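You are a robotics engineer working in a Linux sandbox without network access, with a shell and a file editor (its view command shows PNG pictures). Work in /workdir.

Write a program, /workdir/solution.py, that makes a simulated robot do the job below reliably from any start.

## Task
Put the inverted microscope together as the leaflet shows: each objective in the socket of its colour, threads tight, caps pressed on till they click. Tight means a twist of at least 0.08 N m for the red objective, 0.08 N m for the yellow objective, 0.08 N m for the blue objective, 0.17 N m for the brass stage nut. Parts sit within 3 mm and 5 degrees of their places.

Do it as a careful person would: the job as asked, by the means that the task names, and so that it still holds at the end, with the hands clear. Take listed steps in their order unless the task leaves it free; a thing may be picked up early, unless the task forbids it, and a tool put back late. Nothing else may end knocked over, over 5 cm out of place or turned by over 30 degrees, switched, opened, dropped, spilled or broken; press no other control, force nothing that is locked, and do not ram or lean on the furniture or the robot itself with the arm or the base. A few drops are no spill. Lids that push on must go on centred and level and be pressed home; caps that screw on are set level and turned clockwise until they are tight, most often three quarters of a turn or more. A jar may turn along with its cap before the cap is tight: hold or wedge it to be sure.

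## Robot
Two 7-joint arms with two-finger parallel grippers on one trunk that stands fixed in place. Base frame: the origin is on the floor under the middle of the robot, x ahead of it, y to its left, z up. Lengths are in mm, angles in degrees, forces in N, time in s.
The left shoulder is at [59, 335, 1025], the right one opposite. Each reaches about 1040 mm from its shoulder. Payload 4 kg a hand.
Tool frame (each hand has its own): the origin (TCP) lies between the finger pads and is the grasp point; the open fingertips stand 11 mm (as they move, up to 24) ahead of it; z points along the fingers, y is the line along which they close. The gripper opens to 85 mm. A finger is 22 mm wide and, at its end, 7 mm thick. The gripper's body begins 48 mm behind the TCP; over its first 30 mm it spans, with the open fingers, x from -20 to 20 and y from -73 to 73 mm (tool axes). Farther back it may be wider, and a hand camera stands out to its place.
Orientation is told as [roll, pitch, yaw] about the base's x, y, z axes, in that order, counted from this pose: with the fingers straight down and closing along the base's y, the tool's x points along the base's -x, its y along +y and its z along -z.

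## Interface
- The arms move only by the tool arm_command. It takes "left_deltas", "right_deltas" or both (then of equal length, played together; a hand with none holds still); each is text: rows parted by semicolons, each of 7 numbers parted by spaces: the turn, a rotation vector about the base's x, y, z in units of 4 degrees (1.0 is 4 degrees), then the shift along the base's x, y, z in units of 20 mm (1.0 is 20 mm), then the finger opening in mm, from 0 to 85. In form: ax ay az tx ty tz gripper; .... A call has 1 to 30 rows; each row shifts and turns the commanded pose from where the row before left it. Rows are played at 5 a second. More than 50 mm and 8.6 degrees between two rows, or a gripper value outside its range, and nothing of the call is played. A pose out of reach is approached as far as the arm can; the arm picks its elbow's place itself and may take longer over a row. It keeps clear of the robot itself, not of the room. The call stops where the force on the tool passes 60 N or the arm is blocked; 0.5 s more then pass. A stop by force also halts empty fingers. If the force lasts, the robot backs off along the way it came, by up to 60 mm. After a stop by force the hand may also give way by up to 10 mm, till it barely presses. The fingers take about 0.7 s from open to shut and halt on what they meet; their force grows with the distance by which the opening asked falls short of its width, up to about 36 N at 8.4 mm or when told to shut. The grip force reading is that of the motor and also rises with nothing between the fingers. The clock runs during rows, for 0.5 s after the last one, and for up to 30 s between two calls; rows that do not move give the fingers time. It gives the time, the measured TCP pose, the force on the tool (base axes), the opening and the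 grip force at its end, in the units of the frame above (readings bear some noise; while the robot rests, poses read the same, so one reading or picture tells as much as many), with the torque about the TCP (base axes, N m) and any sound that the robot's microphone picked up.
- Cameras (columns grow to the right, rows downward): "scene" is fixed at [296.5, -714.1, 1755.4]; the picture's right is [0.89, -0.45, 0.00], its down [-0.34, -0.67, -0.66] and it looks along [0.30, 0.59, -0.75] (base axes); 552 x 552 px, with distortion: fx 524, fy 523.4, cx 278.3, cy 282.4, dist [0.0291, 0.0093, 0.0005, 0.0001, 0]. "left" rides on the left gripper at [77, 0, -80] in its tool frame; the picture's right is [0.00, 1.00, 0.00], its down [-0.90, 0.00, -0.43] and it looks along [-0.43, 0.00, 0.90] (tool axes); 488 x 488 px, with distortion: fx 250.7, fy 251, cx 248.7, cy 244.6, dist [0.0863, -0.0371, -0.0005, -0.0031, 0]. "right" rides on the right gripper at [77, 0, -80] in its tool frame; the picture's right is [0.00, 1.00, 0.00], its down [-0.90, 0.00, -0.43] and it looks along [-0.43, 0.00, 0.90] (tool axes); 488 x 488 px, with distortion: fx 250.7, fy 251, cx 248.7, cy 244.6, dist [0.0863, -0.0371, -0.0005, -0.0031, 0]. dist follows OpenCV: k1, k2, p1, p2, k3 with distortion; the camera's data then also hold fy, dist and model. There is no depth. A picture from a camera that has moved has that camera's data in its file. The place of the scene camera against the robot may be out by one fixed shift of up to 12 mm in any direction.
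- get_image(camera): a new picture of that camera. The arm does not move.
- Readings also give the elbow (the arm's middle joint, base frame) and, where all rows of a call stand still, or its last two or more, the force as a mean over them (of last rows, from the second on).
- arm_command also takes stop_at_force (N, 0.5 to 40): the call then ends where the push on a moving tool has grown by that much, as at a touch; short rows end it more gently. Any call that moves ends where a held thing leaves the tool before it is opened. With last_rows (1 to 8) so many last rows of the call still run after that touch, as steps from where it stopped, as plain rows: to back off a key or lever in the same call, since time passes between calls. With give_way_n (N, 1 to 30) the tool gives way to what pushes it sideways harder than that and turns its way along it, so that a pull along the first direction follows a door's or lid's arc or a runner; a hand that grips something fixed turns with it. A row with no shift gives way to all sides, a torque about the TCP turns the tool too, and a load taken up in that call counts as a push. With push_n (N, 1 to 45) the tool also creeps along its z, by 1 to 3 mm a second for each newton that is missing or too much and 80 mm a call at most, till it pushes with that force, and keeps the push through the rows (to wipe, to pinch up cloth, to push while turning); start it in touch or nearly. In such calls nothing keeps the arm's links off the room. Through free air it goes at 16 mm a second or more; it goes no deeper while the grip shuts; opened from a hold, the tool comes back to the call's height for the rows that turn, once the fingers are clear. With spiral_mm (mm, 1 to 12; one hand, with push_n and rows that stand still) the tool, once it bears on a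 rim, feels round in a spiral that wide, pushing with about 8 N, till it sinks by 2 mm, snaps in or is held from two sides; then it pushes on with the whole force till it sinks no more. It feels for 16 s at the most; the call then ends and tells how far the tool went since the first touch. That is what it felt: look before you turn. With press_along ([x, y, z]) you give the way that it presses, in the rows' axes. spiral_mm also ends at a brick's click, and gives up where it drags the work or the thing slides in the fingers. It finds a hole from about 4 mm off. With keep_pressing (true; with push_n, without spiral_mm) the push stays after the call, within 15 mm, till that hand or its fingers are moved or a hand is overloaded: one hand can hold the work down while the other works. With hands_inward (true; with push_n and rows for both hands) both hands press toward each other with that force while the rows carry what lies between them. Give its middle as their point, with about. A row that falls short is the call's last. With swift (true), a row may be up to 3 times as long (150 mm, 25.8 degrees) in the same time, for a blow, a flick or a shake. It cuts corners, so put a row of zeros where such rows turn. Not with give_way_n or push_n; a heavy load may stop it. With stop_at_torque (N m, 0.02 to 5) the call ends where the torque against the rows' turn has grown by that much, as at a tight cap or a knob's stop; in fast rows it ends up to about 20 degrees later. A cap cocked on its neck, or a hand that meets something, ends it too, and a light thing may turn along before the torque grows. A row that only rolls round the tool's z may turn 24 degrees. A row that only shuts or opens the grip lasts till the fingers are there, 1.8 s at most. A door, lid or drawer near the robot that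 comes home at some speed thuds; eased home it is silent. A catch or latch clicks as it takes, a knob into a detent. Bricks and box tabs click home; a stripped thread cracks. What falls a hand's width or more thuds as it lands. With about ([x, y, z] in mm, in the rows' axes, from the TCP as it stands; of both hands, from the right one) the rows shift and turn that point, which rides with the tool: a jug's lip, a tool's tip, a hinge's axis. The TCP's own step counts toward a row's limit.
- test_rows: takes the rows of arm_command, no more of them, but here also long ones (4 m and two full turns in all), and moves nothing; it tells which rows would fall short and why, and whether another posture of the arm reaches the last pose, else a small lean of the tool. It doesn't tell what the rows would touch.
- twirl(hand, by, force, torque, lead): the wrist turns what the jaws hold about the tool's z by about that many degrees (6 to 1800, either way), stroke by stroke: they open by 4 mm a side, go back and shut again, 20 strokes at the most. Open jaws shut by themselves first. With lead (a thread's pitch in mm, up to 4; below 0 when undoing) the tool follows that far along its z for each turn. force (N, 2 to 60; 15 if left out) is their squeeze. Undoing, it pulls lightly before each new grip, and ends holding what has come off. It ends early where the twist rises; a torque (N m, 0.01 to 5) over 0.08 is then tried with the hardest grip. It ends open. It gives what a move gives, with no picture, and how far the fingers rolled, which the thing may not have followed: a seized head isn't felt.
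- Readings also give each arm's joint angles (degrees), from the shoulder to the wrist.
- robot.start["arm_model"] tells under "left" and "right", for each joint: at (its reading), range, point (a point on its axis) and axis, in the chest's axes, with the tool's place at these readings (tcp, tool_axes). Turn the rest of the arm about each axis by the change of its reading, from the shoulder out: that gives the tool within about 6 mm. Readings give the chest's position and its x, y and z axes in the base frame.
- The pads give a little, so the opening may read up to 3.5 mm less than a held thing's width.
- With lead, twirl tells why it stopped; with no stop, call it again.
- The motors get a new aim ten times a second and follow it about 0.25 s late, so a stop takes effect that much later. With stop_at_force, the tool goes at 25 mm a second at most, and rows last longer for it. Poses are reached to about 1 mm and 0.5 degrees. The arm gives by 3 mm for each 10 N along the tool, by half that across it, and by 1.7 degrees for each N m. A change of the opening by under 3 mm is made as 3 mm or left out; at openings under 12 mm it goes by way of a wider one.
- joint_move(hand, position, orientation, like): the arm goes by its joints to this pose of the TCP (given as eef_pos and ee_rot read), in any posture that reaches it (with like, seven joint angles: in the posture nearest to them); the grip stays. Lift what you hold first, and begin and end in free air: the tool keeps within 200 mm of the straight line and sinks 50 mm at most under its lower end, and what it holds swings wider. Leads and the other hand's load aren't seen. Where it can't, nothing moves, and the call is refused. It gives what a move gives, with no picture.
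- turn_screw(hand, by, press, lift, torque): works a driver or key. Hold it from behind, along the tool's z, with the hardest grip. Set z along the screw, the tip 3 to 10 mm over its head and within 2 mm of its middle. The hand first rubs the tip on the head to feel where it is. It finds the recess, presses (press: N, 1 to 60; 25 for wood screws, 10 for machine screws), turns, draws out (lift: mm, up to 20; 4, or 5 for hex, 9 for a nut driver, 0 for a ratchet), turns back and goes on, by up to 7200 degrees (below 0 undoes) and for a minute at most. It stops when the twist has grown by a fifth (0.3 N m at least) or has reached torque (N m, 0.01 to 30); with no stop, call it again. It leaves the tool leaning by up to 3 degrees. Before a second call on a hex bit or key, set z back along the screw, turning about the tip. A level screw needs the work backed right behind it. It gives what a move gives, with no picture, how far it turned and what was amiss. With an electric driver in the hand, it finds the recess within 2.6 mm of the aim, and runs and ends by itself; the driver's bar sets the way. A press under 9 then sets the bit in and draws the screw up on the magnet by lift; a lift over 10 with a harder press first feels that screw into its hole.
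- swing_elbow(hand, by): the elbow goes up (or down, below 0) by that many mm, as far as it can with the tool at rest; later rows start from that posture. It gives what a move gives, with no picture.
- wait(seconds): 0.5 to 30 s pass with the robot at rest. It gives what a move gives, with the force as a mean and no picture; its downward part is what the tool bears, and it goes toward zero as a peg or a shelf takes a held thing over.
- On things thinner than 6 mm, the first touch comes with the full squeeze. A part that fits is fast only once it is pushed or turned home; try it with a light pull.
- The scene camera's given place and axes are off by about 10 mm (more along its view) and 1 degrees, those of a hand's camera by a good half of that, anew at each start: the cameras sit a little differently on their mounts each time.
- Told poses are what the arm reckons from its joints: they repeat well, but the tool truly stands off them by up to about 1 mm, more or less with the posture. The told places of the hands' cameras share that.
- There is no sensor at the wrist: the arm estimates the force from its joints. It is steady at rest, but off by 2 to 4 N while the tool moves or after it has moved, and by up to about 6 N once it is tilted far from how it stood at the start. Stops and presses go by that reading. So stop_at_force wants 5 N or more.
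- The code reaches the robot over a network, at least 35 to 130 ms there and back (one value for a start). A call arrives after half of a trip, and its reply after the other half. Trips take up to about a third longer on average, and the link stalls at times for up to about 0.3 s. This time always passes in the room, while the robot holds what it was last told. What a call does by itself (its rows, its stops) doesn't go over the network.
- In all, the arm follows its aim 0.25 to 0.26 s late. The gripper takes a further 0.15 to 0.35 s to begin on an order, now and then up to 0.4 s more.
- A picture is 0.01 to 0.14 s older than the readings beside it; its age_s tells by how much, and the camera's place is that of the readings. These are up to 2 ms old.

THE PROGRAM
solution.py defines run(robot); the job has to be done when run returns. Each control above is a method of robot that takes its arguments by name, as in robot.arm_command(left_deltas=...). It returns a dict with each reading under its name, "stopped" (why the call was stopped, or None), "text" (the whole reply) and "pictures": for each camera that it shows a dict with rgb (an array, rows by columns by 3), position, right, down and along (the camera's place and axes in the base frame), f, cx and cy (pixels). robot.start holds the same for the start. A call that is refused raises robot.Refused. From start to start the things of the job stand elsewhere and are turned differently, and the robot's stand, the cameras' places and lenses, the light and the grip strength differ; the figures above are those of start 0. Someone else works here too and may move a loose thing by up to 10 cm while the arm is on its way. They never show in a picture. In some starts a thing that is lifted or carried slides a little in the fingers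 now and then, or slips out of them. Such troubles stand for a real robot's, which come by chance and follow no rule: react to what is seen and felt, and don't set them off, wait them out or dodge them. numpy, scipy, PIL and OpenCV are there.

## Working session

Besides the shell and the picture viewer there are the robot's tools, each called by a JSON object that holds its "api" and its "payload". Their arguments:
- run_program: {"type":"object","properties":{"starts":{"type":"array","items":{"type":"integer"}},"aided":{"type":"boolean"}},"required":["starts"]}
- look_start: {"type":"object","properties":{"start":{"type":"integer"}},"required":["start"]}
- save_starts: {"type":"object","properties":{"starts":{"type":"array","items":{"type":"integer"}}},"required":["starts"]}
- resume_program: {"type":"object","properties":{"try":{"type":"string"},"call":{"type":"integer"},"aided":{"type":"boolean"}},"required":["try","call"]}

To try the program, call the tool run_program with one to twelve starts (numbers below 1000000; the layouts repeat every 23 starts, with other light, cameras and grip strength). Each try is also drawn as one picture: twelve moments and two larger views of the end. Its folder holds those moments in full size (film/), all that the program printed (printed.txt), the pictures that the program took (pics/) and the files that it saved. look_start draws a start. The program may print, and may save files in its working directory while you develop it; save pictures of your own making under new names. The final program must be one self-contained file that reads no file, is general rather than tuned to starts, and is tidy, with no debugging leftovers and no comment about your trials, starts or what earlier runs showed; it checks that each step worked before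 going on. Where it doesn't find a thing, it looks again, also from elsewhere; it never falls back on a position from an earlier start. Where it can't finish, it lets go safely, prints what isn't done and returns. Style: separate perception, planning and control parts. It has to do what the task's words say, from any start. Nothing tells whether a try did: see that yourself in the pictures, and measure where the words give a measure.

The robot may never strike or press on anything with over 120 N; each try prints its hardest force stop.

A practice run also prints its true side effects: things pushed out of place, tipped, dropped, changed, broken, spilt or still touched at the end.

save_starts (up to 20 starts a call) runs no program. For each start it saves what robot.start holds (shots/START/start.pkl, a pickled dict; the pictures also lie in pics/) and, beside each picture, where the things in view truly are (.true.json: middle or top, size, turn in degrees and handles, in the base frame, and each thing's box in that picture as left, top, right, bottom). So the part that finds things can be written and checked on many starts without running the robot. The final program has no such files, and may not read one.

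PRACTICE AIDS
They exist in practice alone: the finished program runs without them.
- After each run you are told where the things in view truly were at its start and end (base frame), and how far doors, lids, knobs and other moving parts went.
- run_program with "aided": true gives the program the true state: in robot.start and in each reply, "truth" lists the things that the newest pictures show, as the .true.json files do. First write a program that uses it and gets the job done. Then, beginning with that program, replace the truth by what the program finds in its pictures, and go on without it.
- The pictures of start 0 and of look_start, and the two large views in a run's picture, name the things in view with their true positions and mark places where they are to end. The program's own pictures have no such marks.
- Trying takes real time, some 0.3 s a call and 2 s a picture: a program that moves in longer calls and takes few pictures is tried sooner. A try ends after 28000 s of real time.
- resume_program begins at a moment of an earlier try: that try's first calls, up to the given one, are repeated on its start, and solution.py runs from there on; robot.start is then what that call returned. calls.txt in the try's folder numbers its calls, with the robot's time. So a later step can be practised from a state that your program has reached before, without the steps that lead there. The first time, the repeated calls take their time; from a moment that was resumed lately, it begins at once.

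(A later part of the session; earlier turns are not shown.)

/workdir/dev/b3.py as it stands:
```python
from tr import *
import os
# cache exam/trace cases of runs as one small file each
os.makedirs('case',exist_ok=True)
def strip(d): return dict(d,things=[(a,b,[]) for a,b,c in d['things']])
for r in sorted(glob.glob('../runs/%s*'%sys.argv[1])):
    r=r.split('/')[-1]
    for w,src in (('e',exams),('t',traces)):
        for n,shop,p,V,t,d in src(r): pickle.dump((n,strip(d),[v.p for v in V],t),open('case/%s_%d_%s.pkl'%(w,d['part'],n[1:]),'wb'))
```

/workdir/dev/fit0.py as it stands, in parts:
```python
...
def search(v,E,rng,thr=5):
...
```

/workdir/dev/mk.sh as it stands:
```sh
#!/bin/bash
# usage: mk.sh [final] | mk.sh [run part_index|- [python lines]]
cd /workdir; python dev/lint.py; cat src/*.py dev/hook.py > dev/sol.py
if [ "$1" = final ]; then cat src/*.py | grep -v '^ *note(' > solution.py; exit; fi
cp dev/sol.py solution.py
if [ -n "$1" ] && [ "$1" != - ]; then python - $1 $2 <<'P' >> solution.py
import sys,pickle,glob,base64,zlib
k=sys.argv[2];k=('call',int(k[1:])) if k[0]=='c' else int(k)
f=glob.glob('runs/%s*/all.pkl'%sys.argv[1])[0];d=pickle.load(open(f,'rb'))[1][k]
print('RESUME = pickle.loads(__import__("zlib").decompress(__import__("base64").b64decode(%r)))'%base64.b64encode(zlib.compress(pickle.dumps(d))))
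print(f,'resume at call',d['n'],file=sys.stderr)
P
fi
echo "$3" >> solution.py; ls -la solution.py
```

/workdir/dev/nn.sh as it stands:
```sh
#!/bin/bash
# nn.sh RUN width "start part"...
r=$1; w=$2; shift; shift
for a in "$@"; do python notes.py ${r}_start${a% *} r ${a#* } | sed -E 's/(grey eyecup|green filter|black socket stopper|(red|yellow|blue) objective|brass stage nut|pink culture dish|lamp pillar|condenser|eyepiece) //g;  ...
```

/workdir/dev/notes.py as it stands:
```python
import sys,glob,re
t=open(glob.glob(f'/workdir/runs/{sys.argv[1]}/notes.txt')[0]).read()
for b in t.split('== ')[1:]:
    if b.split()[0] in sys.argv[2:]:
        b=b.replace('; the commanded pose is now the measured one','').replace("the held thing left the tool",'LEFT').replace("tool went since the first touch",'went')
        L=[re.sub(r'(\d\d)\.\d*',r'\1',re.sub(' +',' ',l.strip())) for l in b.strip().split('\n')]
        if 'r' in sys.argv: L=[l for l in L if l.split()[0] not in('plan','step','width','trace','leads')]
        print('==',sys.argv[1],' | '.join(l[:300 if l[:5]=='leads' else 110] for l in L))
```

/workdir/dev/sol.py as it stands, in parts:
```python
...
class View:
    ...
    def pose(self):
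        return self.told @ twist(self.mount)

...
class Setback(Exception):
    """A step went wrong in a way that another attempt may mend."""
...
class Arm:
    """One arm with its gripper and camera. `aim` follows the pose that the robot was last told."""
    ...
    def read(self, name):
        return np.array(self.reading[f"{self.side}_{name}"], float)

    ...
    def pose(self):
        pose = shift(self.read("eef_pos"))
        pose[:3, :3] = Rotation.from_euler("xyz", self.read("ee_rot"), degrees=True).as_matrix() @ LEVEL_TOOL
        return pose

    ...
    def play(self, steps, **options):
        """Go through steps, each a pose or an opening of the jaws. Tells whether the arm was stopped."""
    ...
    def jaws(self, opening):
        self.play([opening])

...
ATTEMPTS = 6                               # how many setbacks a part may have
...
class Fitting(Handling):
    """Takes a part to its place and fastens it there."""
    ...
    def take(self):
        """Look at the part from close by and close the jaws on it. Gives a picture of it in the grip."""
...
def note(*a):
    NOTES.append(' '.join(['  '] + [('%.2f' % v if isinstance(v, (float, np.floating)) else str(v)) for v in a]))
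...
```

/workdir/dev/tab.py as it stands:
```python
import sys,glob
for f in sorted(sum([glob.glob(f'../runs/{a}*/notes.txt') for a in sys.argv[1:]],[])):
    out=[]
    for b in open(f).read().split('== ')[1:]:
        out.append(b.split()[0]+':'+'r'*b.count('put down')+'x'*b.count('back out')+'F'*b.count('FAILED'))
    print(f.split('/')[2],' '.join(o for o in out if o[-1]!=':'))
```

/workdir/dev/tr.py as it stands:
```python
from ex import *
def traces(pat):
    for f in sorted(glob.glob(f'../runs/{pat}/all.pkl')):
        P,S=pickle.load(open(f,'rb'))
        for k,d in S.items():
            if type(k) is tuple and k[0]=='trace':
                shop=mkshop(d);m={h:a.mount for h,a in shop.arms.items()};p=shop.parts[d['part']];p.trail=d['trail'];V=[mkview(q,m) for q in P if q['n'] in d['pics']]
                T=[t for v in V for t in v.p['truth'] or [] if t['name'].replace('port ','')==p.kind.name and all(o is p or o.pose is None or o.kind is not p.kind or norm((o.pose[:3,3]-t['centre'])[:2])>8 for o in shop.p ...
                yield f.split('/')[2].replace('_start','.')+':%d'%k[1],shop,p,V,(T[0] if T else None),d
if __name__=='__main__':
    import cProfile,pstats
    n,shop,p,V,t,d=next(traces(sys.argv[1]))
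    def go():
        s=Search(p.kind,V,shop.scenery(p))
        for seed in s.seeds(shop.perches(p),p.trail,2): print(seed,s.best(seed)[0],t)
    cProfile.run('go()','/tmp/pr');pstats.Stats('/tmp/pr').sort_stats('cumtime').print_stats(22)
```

```bash
cd /workdir/runs && for d in 016* 017* 021* 022* 023* 026* 027*; do [ -f $d/printed.txt ] && grep -H -i -E "left the tool|slipped|no longer|did not close|does not" $d/printed.txt | cut -c1-140; done | sed 's/printed.txt://; s/the .* arm was stopped: stopped in//' | head -70
```

```text
016_start13/brass stage nut: the fingers did not close on it
016_start13/grey eyecup: it does not go in
016_start13/grey eyecup: it does not click
016_start13/grey eyecup: it is no longer where it was
016_start13/grey eyecup: it is no longer where it was
016_start14/black socket stopper: it does not sit in its place
016_start18/black socket stopper: it does not sit in its place
016_start19/black socket stopper: it does not sit in its place
016_start3/black socket stopper: it does not sit in its place
016_start4/yellow objective:  row 7 (left hand): the held thing left the tool; the commanded
016_start5/black socket stopper: it does not sit in its place
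016_start6/black socket stopper: it does not sit in its place
016_start7/black socket stopper: it does not click
016_start9/black socket stopper: it does not sit in its place
017_start10/grey eyecup: the fingers did not close on it
017_start11/brass stage nut: it slipped in the fingers
017_start11/brass stage nut: it slipped in the fingers
017_start11/brass stage nut: it slipped in the fingers
017_start11/binocular head: it slipped in the fingers
017_start11/binocular head: it slipped in the fingers
017_start12/binocular head:  row 8 (left hand): the held thing left the tool; the commanded 
017_start12/condenser:  row 6 (left hand): the held thing left the tool; the commanded pose 
017_start14/brass stage nut: it is no longer where it was
017_start14/eyepiece: it does not sit in its place
017_start14/eyepiece: it is no longer where it was
017_start14/eyepiece: it is no longer where it was
017_start18/brass stage nut: it slipped in the fingers
017_start18/brass stage nut: it slipped in the fingers
017_start18/brass stage nut: it slipped in the fingers
017_start18/binocular head:  row 5 (left hand): the held thing left the tool; the commanded 
017_start19/red objective:  row 4 (left hand): the held thing left the tool; the commanded p
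017_start19/brass stage nut: it slipped in the fingers
017_start19/brass stage nut: it slipped in the fingers
017_start19/brass stage nut: it slipped in the fingers
017_start19/brass stage nut:  row 4 (left hand): the held thing left the tool; the commanded
017_start3/brass stage nut: it slipped in the fingers
017_start3/brass stage nut: it slipped in the fingers
017_start3/brass stage nut: it slipped in the fingers
017_start3/pink culture dish: it is no longer where it was
017_start5/stage plate:  row 8 (left hand): the held thing left the tool; the commanded pose
017_start5/brass stage nut: it slipped in the fingers
017_start5/brass stage nut: it slipped in the fingers
017_start5/brass stage nut: it slipped in the fingers
017_start5/brass stage nut: it slipped in the fingers
017_start5/brass stage nut: the fingers did not close on it
017_start5/brass stage nut: it slipped in the fingers
017_start7/brass stage nut: it slipped in the fingers
017_start7/brass stage nut: it slipped in the fingers
017_start7/brass stage nut: it slipped in the fingers
017_start7/grey eyecup: it slipped in the fingers
017_start9/blue objective:  row 4 (left hand): the held thing left the tool; the commanded p
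017_start9/brass stage nut: it slipped in the fingers
017_start9/brass stage nut: it slipped in the fingers
017_start9/brass stage nut:  row 4 (left hand): the held thing left the tool; the commanded 
017_start9/eyepiece: it is no longer where it was
021_start12/black socket stopper: the fingers did not close on it
021_start12/binocular head:  row 17 (right hand): the held thing left the tool; the command
021_start18/stage plate:  row 20 (left hand): the held thing left the tool; the commanded po
021_start18/stage plate:  row 5 (left hand): the held thing left the tool; the commanded pos
021_start18/lamp house:  row 5 (left hand): the held thing left the tool; the commanded pose
021_start19/yellow objective:  row 5 (left hand): the held thing left the tool; the commande
021_start4/binocular head: it slipped out of the fingers
021_start5/stage plate:  row 18 (left hand): the held thing left the tool; the commanded pos
021_start9/yellow objective:  row 5 (left hand): the held thing left the tool; the commanded
021_start9/stage plate:  row 22 (left hand): the held thing left the tool; the commanded pos
021_start9/stage plate:  row 30 (left hand): the held thing left the tool; the commanded pos
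022_start28/pink culture dish: the fingers did not close on it
022_start30/brass stage nut: the fingers did not close on it
022_start32/eyepiece: it is no longer where it was
022_start32/lamp house:  row 5 (left hand): the held thing left the tool; the commanded pose
```

```bash
cd /workdir/dev && cat > wild.py <<'E'
# opens the jaws at a random moment of the real lift/carry/hover of some parts
_work, _move, _inst2 = Fitting.work, Arm.move, _install
PLAN = dict(todo=None, phase=None)
def _install(job, part):
    if PLAN['todo'] is None:
        PLAN['rng'] = rng = np.random.default_rng(int(abs(job.base.pose[1, 3]) * 1000) + SEED)
        PLAN['todo'] = set(int(v) for v in rng.choice(POOL, min(COUNT, len(POOL)), replace=False)); print('drops', sorted(PLAN['todo']))
    _inst2(job, part)
def work(s):
    i = s.shop.parts.index(s.part); take = s.take
    def t():
        v = take()
        if i in PLAN['todo']: PLAN['todo'].discard(i); PLAN['phase'] = int(PLAN['rng'].choice(3, p=PHASES))
        return v
    s.take = t
    try: _work(s)
    finally: PLAN['phase'] = None
def move(arm, poses):
    if PLAN['phase'] is None: return _move(arm, poses)
    PLAN['phase'] -= 1
    if PLAN['phase'] >= 0: return _move(arm, poses)
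    PLAN['phase'] = None; k = int(PLAN['rng'].integers(1, len(poses) + 1)); shut = arm.opening
    _move(arm, poses[:k]); arm.play([min(arm.width + 14, 85)] * 5); arm.jaws(shut)
    note('drop at', k, 'of', len(poses), arm.pose[:3, 3])
    raise Setback('dropped on purpose')
Fitting.work, Arm.move = work, move
GO_ON = True; ATTEMPTS = 5; SEED = 0; POOL = range(19); COUNT = 4; PHASES = (.15, .7, .15)
E
./mk.sh - - "$(cat wild.py)"
```

```text
-rw-r--r-- 1 agent agent 112435 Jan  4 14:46 solution.py
```

{"api": "run_program", "payload": {"starts": [59,0,1,2,3,4], "aided": true}}

```text
start 59: the program ran to its end; ended at 2948 s after 1159 calls; force stops 0; side effects: inv ocular0 on the floor; picture: runs/028_start59/film.png
truly, at the start (base frame, mm): stage plate middle [555.0, 466.0, 925.0], turned -77.0 degrees; blue dish ring middle [501.0, 644.0, 908.0], turned -98.0 degrees; pink culture dish middle [647.0, 497.0, 906.0], turned -91.0 degrees; binocular head middle [608.0, 29.0, 941.0], turned -98.0 degrees; eyepiece middle [513.0, -2.0, 926.0], turned -63.0 degrees; eyepiece middle [631.0, -154.0, 926.0], turned -50.0 degrees; lamp pillar middle [786.0, 81.0, 994.0], turned -61.0 degrees; condenser middle [688.0, -69.0, 928.0], turned -45.0 degrees; green filter middle [643.0, -210.0, 906.0], turned -66.0 degrees; red objective middle [409.0, 434.0, 923.0], turned -77.0 degrees; yellow objective middle [421.0, 386.0, 927.0], turned -77.0 degrees; blue objective middle [398.0, 483.0, 931.0], turned -77.0 degrees; black socket stopper middle [432.0, 337.0, 916.0], turned -77.0 degrees; brass stage nut middle [397.0, 645.0, 908.0], turned -61.0 degrees; brass stage nut middle [396.0, 551.0, 908.0], turned -60.0 degrees; grey eyecup middle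 [599.0, -102.0, 908.0], turned -72.0 degrees
truly, at the end (base frame, mm): stage plate middle [643.0, 235.0, 1039.0], turned -77.0 degrees; blue dish ring middle [643.0, 234.0, 1039.0], turned -155.0 degrees; pink culture dish middle [643.0, 235.0, 1049.0], turned -111.0 degrees; binocular head middle [490.0, 200.0, 1037.0], turned -78.0 degrees; eyepiece middle [450.0, 223.0, 1071.0], turned -38.0 degrees; lamp pillar middle [685.0, 244.0, 1054.0], turned -77.0 degrees; condenser middle [641.0, 234.0, 1133.0], turned -34.0 degrees; black socket stopper middle [578.0, 220.0, 982.0], turned -163.0 degrees; brass stage nut middle [658.0, 166.0, 1044.0], turned -88.0 degrees; brass stage nut middle [627.0, 303.0, 1044.0], turned -40.0 degrees; grey eyecup middle [432.0, 219.0, 1092.0], turned -59.0 degrees; grey eyecup middle [592.0, -250.0, 908.0], turned -104.0 degrees; red port cap middle [516.0, 205.0, 1056.0], turned -40.0 degrees; lamp house middle [640.0, 234.0, 1181.0], turned -30.0 degrees; lens holder middle [415.0, 410.0, 905.0], turned -77.0 degrees; stage rest middle [555.0, 468.0, 907.0], turned -76.0 degrees
drops [0, 6, 7, 11]
black socket stopper: dropped on purpose
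brass stage nut: dropped on purpose
blue dish ring: dropped on purpose
eyepiece: dropped on purpose
eyepiece: it is nowhere to be seen
eyepiece: it is nowhere to be seen
eyepiece: it is nowhere to be seen
eyepiece: it is nowhere to be seen
The microscope is assembled.

start 0: the program ran to its end; ended at 2994 s after 1204 calls; force stops 0; side effects: none; picture: runs/028_start0/film.png
truly, at the start (base frame, mm): stage plate middle [681.0, 239.0, 925.0], turned -106.0 degrees; blue dish ring middle [758.0, 406.0, 908.0], turned -99.0 degrees; pink culture dish middle [802.0, 294.0, 906.0], turned -91.0 degrees; binocular head middle [535.0, -158.0, 941.0], turned -87.0 degrees; eyepiece middle [586.0, -276.0, 926.0], turned -67.0 degrees; eyepiece middle [591.0, -340.0, 926.0], turned -80.0 degrees; lamp pillar middle [734.0, -197.0, 994.0], turned -87.0 degrees; condenser middle [663.0, -305.0, 928.0], turned -88.0 degrees; green filter middle [500.0, -455.0, 906.0], turned -124.0 degrees; red objective middle [571.0, 271.0, 923.0], turned -95.0 degrees; yellow objective middle [567.0, 222.0, 927.0], turned -95.0 degrees; blue objective middle [576.0, 321.0, 931.0], turned -95.0 degrees; black socket stopper middle [562.0, 172.0, 916.0], turned -95.0 degrees; brass stage nut middle [581.0, 376.0, 908.0], turned -99.0 degrees; brass stage nut middle [679.0, 421.0, 908.0], turned -106.0 degrees; grey eyecup middle [512.0, -371.0, 908.0], turned -91.0 degrees
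truly, at the end (base frame, mm): stage plate middle [687.0, -9.0, 1039.0], turned -99.0 degrees; blue dish ring middle [686.0, -10.0, 1039.0], turned -113.0 degrees; pink culture dish middle [686.0, -10.0, 1049.0], turned -110.0 degrees; binocular head middle [533.0, 16.0, 1037.0], turned -99.0 degrees; eyepiece middle [493.0, -9.0, 1071.0], turned -55.0 degrees; eyepiece middle [503.0, 52.0, 1071.0], turned -65.0 degrees; lamp pillar middle [729.0, -15.0, 1054.0], turned -99.0 degrees; condenser middle [685.0, -8.0, 1133.0], turned -79.0 degrees; green filter middle [685.0, -8.0, 1164.0], turned -115.0 degrees; black socket stopper middle [621.0, 2.0, 982.0], turned -105.0 degrees; brass stage nut middle [675.0, -77.0, 1044.0], turned -142.0 degrees; brass stage nut middle [698.0, 61.0, 1044.0], turned -113.0 degrees; grey eyecup middle [476.0, -6.0, 1092.0], turned -78.0 degrees; red port cap middle [559.0, 12.0, 1056.0], turned -83.0 degrees; lamp house middle [588.0, -795.0, 925.0], turned -99.0 degrees; lens holder middle [569.0, 246.0, 905.0], turned -95.0 degrees
truly, parts that move: lot records drawer slides from 0 (shut) to 400 (open) mm: 0 at the start, 0 to 0 on the way, 0 at the end
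drops [2, 5, 7, 18]
yellow objective: dropped on purpose
brass stage nut: dropped on purpose
blue dish ring: dropped on purpose
eyepiece: it is no longer where it was
lamp house: dropped on purpose
lamp house: it is nowhere to be seen
lamp house: it is nowhere to be seen
lamp house: it is nowhere to be seen
lamp house: it is nowhere to be seen
The microscope is assembled.

start 1: the program ran to its end; ended at 2830 s after 1113 calls; force stops 0; side effects: none; picture: runs/028_start1/film.png
truly, at the start (base frame, mm): stage plate middle [641.0, 333.0, 925.0], turned -83.0 degrees; blue dish ring middle [716.0, 532.0, 908.0], turned -118.0 degrees; pink culture dish middle [777.0, 430.0, 906.0], turned -116.0 degrees; binocular head middle [541.0, -64.0, 941.0], turned -71.0 degrees; eyepiece middle [587.0, -219.0, 926.0], turned -67.0 degrees; eyepiece middle [651.0, -292.0, 926.0], turned -88.0 degrees; lamp pillar middle [795.0, -86.0, 994.0], turned -59.0 degrees; condenser middle [670.0, -207.0, 928.0], turned -92.0 degrees; green filter middle [589.0, -276.0, 906.0], turned -92.0 degrees; red objective middle [505.0, 323.0, 923.0], turned -86.0 degrees; yellow objective middle [509.0, 273.0, 927.0], turned -86.0 degrees; blue objective middle [501.0, 373.0, 931.0], turned -86.0 degrees; black socket stopper middle [512.0, 224.0, 916.0], turned -86.0 degrees; brass stage nut middle [526.0, 535.0, 908.0], turned -106.0 degrees; brass stage nut middle [485.0, 490.0, 908.0], turned -87.0 degrees; grey eyecup middle [535.0, -277.0, 908.0], turned -105.0 degrees
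truly, at the end (base frame, mm): stage plate middle [685.0, 95.0, 1039.0], turned -89.0 degrees; blue dish ring middle [685.0, 96.0, 1039.0], turned -146.0 degrees; pink culture dish middle [685.0, 96.0, 1049.0], turned -132.0 degrees; binocular head middle [528.0, 93.0, 1037.0], turned -89.0 degrees; eyepiece middle [494.0, 62.0, 1071.0], turned -135.0 degrees; eyepiece middle [493.0, 124.0, 1071.0], turned -28.0 degrees; lamp pillar middle [727.0, 96.0, 1054.0], turned -89.0 degrees; condenser middle [682.0, 95.0, 1133.0], turned -83.0 degrees; green filter middle [681.0, 95.0, 1164.0], turned -72.0 degrees; black socket stopper middle [618.0, 94.0, 982.0], turned -85.0 degrees; brass stage nut middle [683.0, 165.0, 1044.0], turned -111.0 degrees; brass stage nut middle [685.0, 25.0, 1044.0], turned -93.0 degrees; grey eyecup middle [475.0, 124.0, 1092.0], turned -87.0 degrees; grey eyecup middle [476.0, 62.0, 1092.0], turned -37.0 degrees; red port cap middle [555.0, 94.0, 1056.0], turned 32.0 degrees; lamp house middle [682.0, 95.0, 1181.0], turned -80.0 degrees
drops [7, 8, 9, 11]
blue dish ring: dropped on purpose
pink culture dish: dropped on purpose
binocular head: dropped on purpose
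eyepiece: the right arm fell short of its aim
eyepiece: dropped on purpose
The microscope is assembled.

start 2: the program ran to its end; ended at 5358 s after 1798 calls; force stops 0; side effects: none; picture: runs/028_start2/film.png
truly, at the start (base frame, mm): stage plate middle [574.0, 444.0, 925.0], turned -82.0 degrees; blue dish ring middle [603.0, 638.0, 908.0], turned -88.0 degrees; pink culture dish middle [709.0, 521.0, 906.0], turned -100.0 degrees; binocular head middle [549.0, -11.0, 941.0], turned -72.0 degrees; eyepiece middle [653.0, -101.0, 926.0], turned -98.0 degrees; eyepiece middle [619.0, -161.0, 926.0], turned -79.0 degrees; lamp pillar middle [733.0, 44.0, 994.0], turned -84.0 degrees; condenser middle [740.0, -66.0, 928.0], turned -86.0 degrees; green filter middle [642.0, -227.0, 906.0], turned -107.0 degrees; red objective middle [474.0, 427.0, 923.0], turned -79.0 degrees; yellow objective middle [483.0, 378.0, 927.0], turned -79.0 degrees; blue objective middle [464.0, 476.0, 931.0], turned -79.0 degrees; black socket stopper middle [492.0, 329.0, 916.0], turned -79.0 degrees; brass stage nut middle [475.0, 630.0, 908.0], turned -67.0 degrees; brass stage nut middle [514.0, 594.0, 908.0], turned -81.0 degrees; grey eyecup middle [554.0, -164.0, 908.0], turned -88.0 degrees
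truly, at the end (base frame, mm): stage plate middle [666.0, 216.0, 1039.0], turned -79.0 degrees; blue dish ring middle [665.0, 215.0, 1039.0], turned -118.0 degrees; pink culture dish middle [665.0, 215.0, 1049.0], turned -121.0 degrees; binocular head middle [512.0, 187.0, 1037.0], turned -79.0 degrees; eyepiece middle [484.0, 150.0, 1071.0], turned 144.0 degrees; eyepiece middle [472.0, 210.0, 1071.0], turned -62.0 degrees; lamp pillar middle [676.0, 41.0, 977.0], turned 133.0 degrees; condenser middle [740.0, -66.0, 928.0], turned -86.0 degrees; green filter middle [642.0, -227.0, 906.0], turned -107.0 degrees; red objective middle [627.0, 242.0, 989.0], turned -38.0 degrees; yellow objective middle [666.0, 216.0, 993.0], turned -78.0 degrees; blue objective middle [640.0, 177.0, 997.0], turned -3.0 degrees; black socket stopper middle [601.0, 203.0, 982.0], turned -100.0 degrees; brass stage nut middle [679.0, 147.0, 1044.0], turned -6.0 degrees; brass stage nut middle [652.0, 285.0, 1044.0], turned -113.0 degrees; grey eyecup middle [455.0, 207.0, 1092.0], turned -70.0 degrees
drops [3, 5, 9, 15]
blue objective: dropped on purpose
blue objective: no hand can take it from where it lies
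blue objective: no hand can take it from where it lies
brass stage nut: dropped on purpose
brass stage nut: the fingers did not close on it
binocular head: dropped on purpose
eyepiece: the fingers met something on their way to it
eyepiece: it does not sit in its place
lamp pillar: dropped on purpose
lamp pillar: it is nowhere to be seen
lamp pillar: it is nowhere to be seen
lamp pillar: it is nowhere to be seen
lamp pillar: it is nowhere to be seen
The microscope is assembled.

start 3: the program ran to its end; ended at 3257 s after 1289 calls; force stops 0; side effects: none; picture: runs/028_start3/film.png
truly, at the start (base frame, mm): stage plate middle [682.0, 298.0, 925.0], turned -102.0 degrees; blue dish ring middle [753.0, 444.0, 908.0], turned -118.0 degrees; pink culture dish middle [793.0, 186.0, 906.0], turned -89.0 degrees; binocular head middle [543.0, -159.0, 941.0], turned -115.0 degrees; eyepiece middle [641.0, -304.0, 926.0], turned -117.0 degrees; eyepiece middle [575.0, -300.0, 926.0], turned -80.0 degrees; lamp pillar middle [726.0, -153.0, 994.0], turned -109.0 degrees; condenser middle [725.0, -292.0, 928.0], turned -125.0 degrees; green filter middle [577.0, -436.0, 906.0], turned -76.0 degrees; red objective middle [572.0, 323.0, 923.0], turned -104.0 degrees; yellow objective middle [560.0, 274.0, 927.0], turned -104.0 degrees; blue objective middle [583.0, 371.0, 931.0], turned -104.0 degrees; black socket stopper middle [548.0, 225.0, 916.0], turned -104.0 degrees; brass stage nut middle [692.0, 489.0, 908.0], turned -89.0 degrees; brass stage nut middle [565.0, 465.0, 908.0], turned -127.0 degrees; grey eyecup middle [499.0, -322.0, 908.0], turned -80.0 degrees
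truly, at the end (base frame, mm): stage plate middle [698.0, 32.0, 1039.0], turned 83.0 degrees; blue dish ring middle [698.0, 32.0, 1039.0], turned -139.0 degrees; pink culture dish middle [698.0, 32.0, 1049.0], turned -69.0 degrees; binocular head middle [543.0, 49.0, 1037.0], turned -96.0 degrees; eyepiece middle [512.0, 83.0, 1071.0], turned -80.0 degrees; eyepiece middle [505.0, 22.0, 1071.0], turned -65.0 degrees; lamp pillar middle [741.0, 26.0, 1054.0], turned -96.0 degrees; condenser middle [696.0, 32.0, 1133.0], turned -104.0 degrees; red objective middle [587.0, 229.0, 912.0], turned -151.0 degrees; black socket stopper middle [633.0, 38.0, 982.0], turned -124.0 degrees; brass stage nut middle [706.0, 101.0, 1044.0], turned -102.0 degrees; brass stage nut middle [691.0, -39.0, 1044.0], turned -45.0 degrees; grey eyecup middle [494.0, 85.0, 1092.0], turned -61.0 degrees; grey eyecup middle [488.0, 24.0, 1092.0], turned -121.0 degrees; red port cap middle [570.0, 46.0, 1056.0], turned 147.0 degrees; lamp house middle [696.0, 32.0, 1181.0], turned -58.0 degrees
drops [1, 4, 5, 12]
red objective: dropped on purpose
red objective: no hand can take it from where it lies
red objective: no hand can take it from where it lies
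red objective: no hand can take it from where it lies
red objective: it is nowhere to be seen
stage plate: dropped on purpose
brass stage nut: dropped on purpose
red cap: dropped on purpose
grey eyecup: the right arm was stopped: stopped in row 5 (right hand): the held thing left the tool; the commanded pose is now the measured one
The microscope is assembled.

start 4: the program ran to its end; ended at 2662 s after 1058 calls; force stops 0; side effects: none; picture: runs/028_start4/film.png
truly, at the start (base frame, mm): stage plate middle [615.0, 359.0, 925.0], turned -95.0 degrees; blue dish ring middle [604.0, 593.0, 908.0], turned -45.0 degrees; pink culture dish middle [713.0, 502.0, 906.0], turned -103.0 degrees; binocular head middle [557.0, -54.0, 941.0], turned -87.0 degrees; eyepiece middle [677.0, -135.0, 926.0], turned -45.0 degrees; eyepiece middle [690.0, -205.0, 926.0], turned -98.0 degrees; lamp pillar middle [704.0, -27.0, 994.0], turned -77.0 degrees; condenser middle [784.0, -116.0, 928.0], turned -70.0 degrees; green filter middle [619.0, -298.0, 906.0], turned -53.0 degrees; red objective middle [484.0, 373.0, 923.0], turned -80.0 degrees; yellow objective middle [492.0, 324.0, 927.0], turned -80.0 degrees; blue objective middle [475.0, 422.0, 931.0], turned -80.0 degrees; black socket stopper middle [501.0, 275.0, 916.0], turned -80.0 degrees; brass stage nut middle [482.0, 599.0, 908.0], turned -108.0 degrees; brass stage nut middle [479.0, 533.0, 908.0], turned -76.0 degrees; grey eyecup middle [561.0, -221.0, 908.0], turned -69.0 degrees
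truly, at the end (base frame, mm): stage plate middle [677.0, 160.0, 1039.0], turned -84.0 degrees; blue dish ring middle [677.0, 160.0, 1039.0], turned -85.0 degrees; binocular head middle [523.0, 144.0, 1037.0], turned -84.0 degrees; eyepiece middle [491.0, 110.0, 1071.0], turned -47.0 degrees; eyepiece middle [485.0, 171.0, 1071.0], turned -78.0 degrees; lamp pillar middle [721.0, 164.0, 1054.0], turned -84.0 degrees; condenser middle [676.0, 160.0, 1133.0], turned -43.0 degrees; red objective middle [642.0, 189.0, 989.0], turned -46.0 degrees; blue objective middle [648.0, 123.0, 997.0], turned -92.0 degrees; black socket stopper middle [612.0, 153.0, 982.0], turned -80.0 degrees; brass stage nut middle [576.0, 260.0, 908.0], turned 95.0 degrees; brass stage nut middle [685.0, 90.0, 1044.0], turned -82.0 degrees; grey eyecup middle [467.0, 169.0, 1092.0], turned -52.0 degrees; grey eyecup middle [473.0, 108.0, 1092.0], turned -60.0 degrees; lamp house middle [675.0, 159.0, 1181.0], turned -31.0 degrees; lens holder middle [488.0, 349.0, 905.0], turned -80.0 degrees
drops [3, 6, 9, 12]
blue objective: dropped on purpose
brass stage nut: dropped on purpose
brass stage nut: the left arm was stopped: stopped in row 7 (left hand): the held thing left the tool; the commanded pose is now the measured one
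brass stage nut: it is nowhere to be seen
brass stage nut: it is nowhere to be seen
brass stage nut: it is nowhere to be seen
binocular head: dropped on purpose
red cap: dropped on purpose
lamp house: it met nothing where its seat should be
lamp house: the fingers did not close on it
The microscope is assembled.
```

```bash
cd /workdir/dev; python tab.py 028; ./nn.sh 028 1500 "59 11" "0 18" "2 15" "3 1" "4 6"; (python b3.py 028 > /dev/null 2>&1 &) ; tail -qn1 ../runs/028*/notes.txt
```

```text
028_start0 2:x 5:x 7:rx 10:x 18:xF
028_start1 7:x 8:x 9:rx 11:rrrxx
028_start2 3:rrrrx 5:rrrxx 9:x 10:x 11:r 15:xF
028_start3 1:xF 4:x 5:rrrx 12:rrx 14:x
028_start4 3:x 6:xxF 9:x 12:x 18:rxx
028_start59 0:x 6:rx 7:rx 11:xF
== 028_start59 11 call 581 t 1501 | close look 1.0 [513 -1.0 900] [0.3 0.5] | ! 590 {'heard': 'thud, thud'} | ! 591 {'heard': 'thud'} | drop at 26 of 26 [415 149 1128] | back out dropped on purpose | ex 5 0.0 [479 216 921] 90 T 40 err [36 -31 -149] #648 | in all -0.1 | ex 5 0.0 [395 459 953] 180 T 40 err [-54 237 -143] #659 | in all 0.0 | ex 5 0.0 [418 362 951] 180 T 40 err [-32 140 -145] #670 | in all -0.0 | ex 5 -0.0 [623 158 915] 90 T 40 err [153 -80 -155] #681 | in all -0.1 | ex 5 0.0 [565 266 1072] 180 T 40 err [115 45 -24] #692 | in all -0.0 | ex 5 0.0 [487 167 1117] 167 T 40 err [41 -49 21] #747 | in all -0.0 | ex 5 0.0 [395 458 951] 180 T 40 err [-54 236 -145] #760 | in all 0.0 | ex 5 0.0 [420 357 951] 180 T 40 err [-29 135 -145] #771 | in all 0.0 | ex 5 0.0 [406 411 954] 180 T 40 err [-43 189 -142] #782 | in all -0.0 | ex 5 0.0 [566 266 1070] 180 T 40 err [116 44 -26] #793 | in all -0.0 | ex 5 0.0 [483 205 915] 90 T 40 err [39 -41 -155] #848 | in all -0.1 | ex 5 0.0 [396 412 962] 180 T 40 err [-53 190 -134] #861 | in all -0.0 | ex 5 0.0 [419 356 951] 180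 T 40 err [-30 134 -145] #872 | in all 0.0 | ex 5 -0.0 [585 181 1051] 180 T 40 err [135 -40 -45] #883 | in all -0.1 | ex 5 0.0 [578 259 1078] 180 T 40 err [128 37 -18] #894 | in all -0.0 | ex 5 0.0 [477 231 915] 90 T 40 err [36 -14 -155] #949 | in all -0.1 | ex 5 0.0 [422 355 951] 180 T 40 err [-27 133 -145] #962 | in all 0.0 | ex 5 0.0 [408 404 951] 180 T 40 err [-41 182 -145] #973 | in all 0.0 | ex 5 0.0 [395 459 95
== 028_start0 18 lamp house call 840 t 1960 | close look 1.0 [615 -430 900] [0.8 -0.3] | ! 850 {'heard': 'thud'} | drop at 39 of 50 [649 -148 1244] | back out dropped on purpose | ex lamp house 5 0.0 [790 -179 928] 90 T 90 err [186 631 3.8] #908 | in all -0.0 | ex lamp house 5 0.0 [506 -261 924] 90 T 90 err [-103 533 -0.2] #919 | in all -0.1 | ex lamp house 5 -0.0 [690 -222 900] 0.0 T 90 err [102 572 -2.4] #930 | in all -0.1 | ex lamp house 5 -0.0 [678 -212 930] 90 T 90 err [77 601 5.] #941 | in all -0.1 | ex lamp house 5 0.0 [699 -199 924] 90 T 90 err [110 618 -0.2] #995 | in all -0.0 | ex lamp house 5 -0.0 [673 -452 924] 90 T 90 err [63 345 -0.2] #1006 | in all -0.1 | ex lamp house 5 -0.1 [620 -304 900] 0.0 T 90 err [32 490 -2.4] #1017 | in all -0.2 | ex lamp house 5 -0.1 [581 -228 900] 0.0 T 90 err [-6.5 566 -2.4] #1028 | in all -0.2 | ex lamp house 5 0.0 [780 -202 928] 90 T 90 err [169 591 3.6] #1082 | in all 0.0 | ex lamp house 5 -0.0 [691 -433 924] 90 T 90 err [102 383 -0.2] #1093 | in all -0.1 | ex lamp house 5 -0.0 [685 -214 924] 90 T 90 err [75 588 -0.2] #1104 | in all -0.1 | ex lamp house 5 -0.0 [672 -234 900] 0.0 T 90 err [84 560 -2.3] #1115 | in all -0.1 | ex lamp house 5 -0.0 [707 -198 900] 0.0 T 90 err [119 596 -2.4] #1169 | in all -0.1 | ex lamp house 5 -0.1 [667 -317 900] 0.0 T 90 err [79 477 -2.3] #1180 | in all -0.2 | ex lamp house 5 -0.1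 [565 -260 924] 90 T 90 err [-30 555 -0.2] #1191 | in all -0.2 | ex lamp house 5 -0.1 [512 -320 924] 90 T 90 err [-53 479 
== 028_start2 15 call 1446 t 4086 | close look 0.9 [790 49 904] [0.6 0.7] | drop at 15 of 26 [705 140 1260] | back out dropped on purpose | ex 5 0.2 [771 61 915] 90 T 93 err [15 -18 -5.1] #1514 | in all 0.3 | ex 5 0.2 [717 124 918] 90 T 93 err [-11 11 -1.3] #1525 | in all 0.3 | ex 5 0.2 [705 65 1082] 180 T 93 err [-10 -15 15] #1536 | in all 0.3 | ex 5 0.2 [702 62 1086] 180 T 93 err [-13 -18 20] #1547 | in all 0.3 | ex 5 0.2 [702 62 1086] 180 T 93 err [-14 -18 19] #1601 | in all 0.3 | ex 5 0.2 [708 63 1082] 180 T 93 err [-10 -15 15] #1612 | in all 0.3 | ex 5 0.2 [724 -136 920] 90 T 93 err [27 -73 -52] #1623 | in all 0.3 | ex 5 0.2 [466 288 915] 90 T 93 err [-277 305 -5.1] #1634 | in all 0.1 | ex 5 0.2 [702 60 1082] 180 T 93 err [-15 -19 15] #1689 | in all 0.3 | ex 5 0.2 [767 59 915] 90 T 93 err [11 -20 -5.1] #1700 | in all 0.3 | ex 5 0.2 [716 125 915] 90 T 93 err [-8.9 10 -5.1] #1711 | in all 0.2 | ex 5 0.2 [707 67 1086] 180 T 93 err [-9. -13 19] #1764 | in all 0.3 | ex 5 0.2 [769 57 915] 90 T 93 err [12 -21 -5.1] #1775 | in all 0.3 | ex 5 0.2 [767 67 915] 90 T 93 err [12 -16 -5.1] #1786 | in all 0.3 | ex 5 0.2 [707 65 1082] 180 T 93 err [-9.5 -14 15] #1797 | in all 0.3 | FAILED
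== 028_start3 1 call 75 t 165 | close look 1.0 [571 322 906] [0.1 0.0] | ! 84 {'heard': 'thud'} | drop at 11 of 26 [596 250 1044] | back out dropped on purpose | ex 5 0.5 [579 240 911] 90 T 92 err [0.7 0.1 -0.1] #142 | in all 0.5 | ex 5 0.5 [579 240 911] 90 T 92 err [0.7 0.1 -0.1] #196 | in all 0.5 | ex 5 0.5 [579 240 911] 90 T 92 err [0.8 -0.1 -0.1] #207 | in all 0.5 | ex 5 0.5 [579 240 911] 90 T 92 err [0.7 0.1 -0.1] #261 | in all 0.4 | ex 5 0.5 [579 240 911] 90 T 92 err [0.7 -0.1 -0.1] #315 | in all 0.3 | ex 5 0.5 [579 240 911] 90 T 92 err [0.8 0.1 -0.1] #327 | in all 0.3 | FAILED
== 028_start4 6 call 319 t 857 | close look 1.0 [481 598 899] [0.3 0.3] | ! 329 {'heard': 'thud'} | drop at 34 of 42 [627 307 1104] | back out dropped on purpose | found 0.6 [625 292 899] | ex 5 0.7 [625 301 909] 41 T 43 err [-0.6 -0.3 0.4] #361 | in all 0.7 | righting left 25 26 30 72 [541 562 900] 0.0 | ! 366 {'stopped in row 7 (left hand)': 'LEFT'} | back out the left arm was stopped: stopped in row 7 (left hand): LEFT | found 0.8 [575 262 899] | ex 5 0.4 [575 259 916] 180 T 180 err [-0.4 -0.6 -0.] #397 | in all 0.3 | ex 5 0.2 [688 80 1044] 74 T 0 err [0.3 -2.4 2.6] #408 | in all 0.1 | ex 5 0.4 [575 259 916] 180 T 180 err [-0.7 -0.5 0.] #419 | in all 0.3 | found 0.8 [574 262 899] | ex 5 0.4 [575 259 916] 180 T 180 err [-0.6 -0.3 -0.] #447 | in all 0.3 | ex 5 0.2 [692 82 1047] 90 T 0 err [1.1 -2. 3.8] #458 | in all 0.1 | ex 5 0.4 [575 259 916] 180 T 180 err [-0.5 -0.5 -0.] #469 | in all 0.3 | found 0.7 [575 262 899] | ex 5 0.4 [575 259 916] 180 T 180 err [-0.8 -0.6 -0.] #497 | in all 0.3 | ex 5 0.2 [679 80 1047] 90 T 0 err [-2. -2.6 3.4] #508 | in all 0.1 | ex 5 -0.2 [555 162 1008] 90 T 180 err [-17 -90 100] #519 | in all -0.3 | ex 5 -0.2 [597 229 923] 143 T 180 err [24 -26 9.3] #530 | in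 all -0.4 | FAILED
   END t 2994.30 real 3641 cpu 835 MB 659 calls 1204 pics 349
   END t 2830.40 real 3811 cpu 900 MB 605 calls 1113 pics 302
   END t 5358.40 real 8206 cpu 3966 MB 923 calls 1798 pics 628
   END t 3257.40 real 4706 cpu 1471 MB 703 calls 1289 pics 349
   END t 2661.90 real 3449 cpu 809 MB 676 calls 1058 pics 325
   END t 2947.90 real 3639 cpu 794 MB 599 calls 1159 pics 351
```

```bash
cd /workdir/runs && for d in 022* 023* 024* 026* 027* 028*; do python - $d <<'E'
import sys,re
d=sys.argv[1];L=open(d+'/log.txt').read().split('\n');part=''
for i,l in enumerate(L):
    if l.startswith('=='): part=l[3:]
    if 'left the tool' in l or 'LEFT' in l:
        w=l.split(); 
        if 'eyecup' in part and int(w[3])<8 and 'heard' not in l and float(re.search(r' w (\S+)',l).group(1))>36: continue
        print(d[:3],d[9:],part,'call',w[0],'rows',w[3],re.search(r'row \d+',l).group(0),re.search(r'\[[^]]*\]',l).group(0),'thud' if 'thud' in l else '')
E
done; grep -c "slipped out" 02[2-8]*/printed.txt | grep -v :0
```

```text
022 30 14 grey eyecup call 575 rows 2 row 2 [445.7,104.9,1125.6] 
022 32 18 lamp house call 658 rows 5 row 5 [723.8,-271.2,970.6] 
022 33 14 grey eyecup call 495 rows 3 row 3 [436.6,166.9,1117.0] 
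022 39 13 grey eyecup call 530 rows 2 row 2 [452.1,175.1,1127.5] 
022 39 13 grey eyecup call 541 rows 4 row 4 [459.8,182.1,1124.5] 
022 39 13 grey eyecup call 542 rows 2 row 1 [457.2,179.2,1124.7] 
024 23 13 grey eyecup call 1577 rows 1 row 1 [575.6,-234.4,924.9] 
024 23 13 grey eyecup call 1644 rows 1 row 1 [575.5,-286.0,928.5] 
024 23 14 grey eyecup call 1877 rows 16 row 13 [529.7,-159.8,919.1] 
024 23 14 grey eyecup call 1900 rows 16 row 16 [551.5,-153.9,925.7] 
024 23 14 grey eyecup call 2122 rows 1 row 1 [574.2,-234.7,924.9] 
024 23 15 lamp pillar call 2200 rows 9 row 7 [732.3,-254.4,980.3] 
024 25 15 lamp pillar call 1601 rows 25 row 16 [469.4,272.3,1199.6] 
024 35 1 red objective call 212 rows 25 row 4 [469.6,380.0,1018.3] 
024 35 11 eyepiece call 1335 rows 30 row 6 [650.4,-127.7,1039.6] 
024 35 11 eyepiece call 1398 rows 30 row 5 [600.3,-157.9,981.0] 
024 35 11 eyepiece call 1475 rows 30 row 6 [603.7,-174.2,983.3] 
024 35 13 grey eyecup call 1629 rows 1 row 1 [535.5,-148.6,925.5] 
024 35 13 grey eyecup call 1720 rows 1 row 1 [540.4,-154.4,927.9] 
024 35 14 grey eyecup call 1787 rows 17 row 15 [618.6,-239.9,976.3] 
024 38 5 brass stage nut call 541 rows 23 row 20 [655.2,398.1,953.0] 
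024 38 5 brass stage nut call 613 rows 27 row 21 [657.2,399.8,951.0] 
024 38 13 grey eyecup call 1342 rows 1 row 1 [453.3,-364.2,926.6] 
026 46 18 lamp house call 616 rows 30 row 1 [608.0,-430.4,971.6] 
026 47 13 grey eyecup call 549 rows 3 row 3 [457.9,125.0,1120.0] 
026 50 14 grey eyecup call 515 rows 1 row 1 [556.1,-221.5,927.3] 
026 50 16 condenser call 567 rows 30 row 9 [738.4,-85.9,1085.9] thud
026 50 17 green filter call 695 rows 30 row 30 [585.8,-55.3,1221.9] thud
027 0 7 blue dish ring call 609 rows 2 row 2 [687.1,-4.8,1070.8] 
027 0 7 blue dish ring call 614 rows 2 row 2 [687.7,-5.8,1071.4] 
027 0 10 eyepiece call 713 rows 4 row 4 [474.6,63.1,1113.5] 
027 0 16 condenser call 924 rows 2 row 2 [683.6,-9.4,1193.4] 
027 0 17 green filter call 971 rows 3 row 1 [683.1,-12.4,1194.4] 
027 55 2 yellow objective call 113 rows 5 row 5 [542.0,307.0,981.7] 
027 55 2 yellow objective call 151 rows 5 row 5 [541.6,306.1,981.7] 
027 55 17 green filter call 695 rows 30 row 17 [560.0,-238.5,1170.2] thud
027 56 13 grey eyecup call 480 rows 3 row 2 [429.9,224.1,1119.7] 
027 59 0 black socket stopper call 55 rows 3 row 3 [575.2,220.3,1018.7] 
028 3 14 grey eyecup call 1136 rows 5 row 5 [591.3,-375.2,952.2] 
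028 3 14 grey eyecup call 1191 rows 1 row 1 [465.4,22.0,1118.3] 
028 4 6 brass stage nut call 366 rows 30 row 7 [550.5,303.4,961.4] 
028 59 13 grey eyecup call 1046 rows 1 row 1 [597.9,-103.2,926.7] 
```

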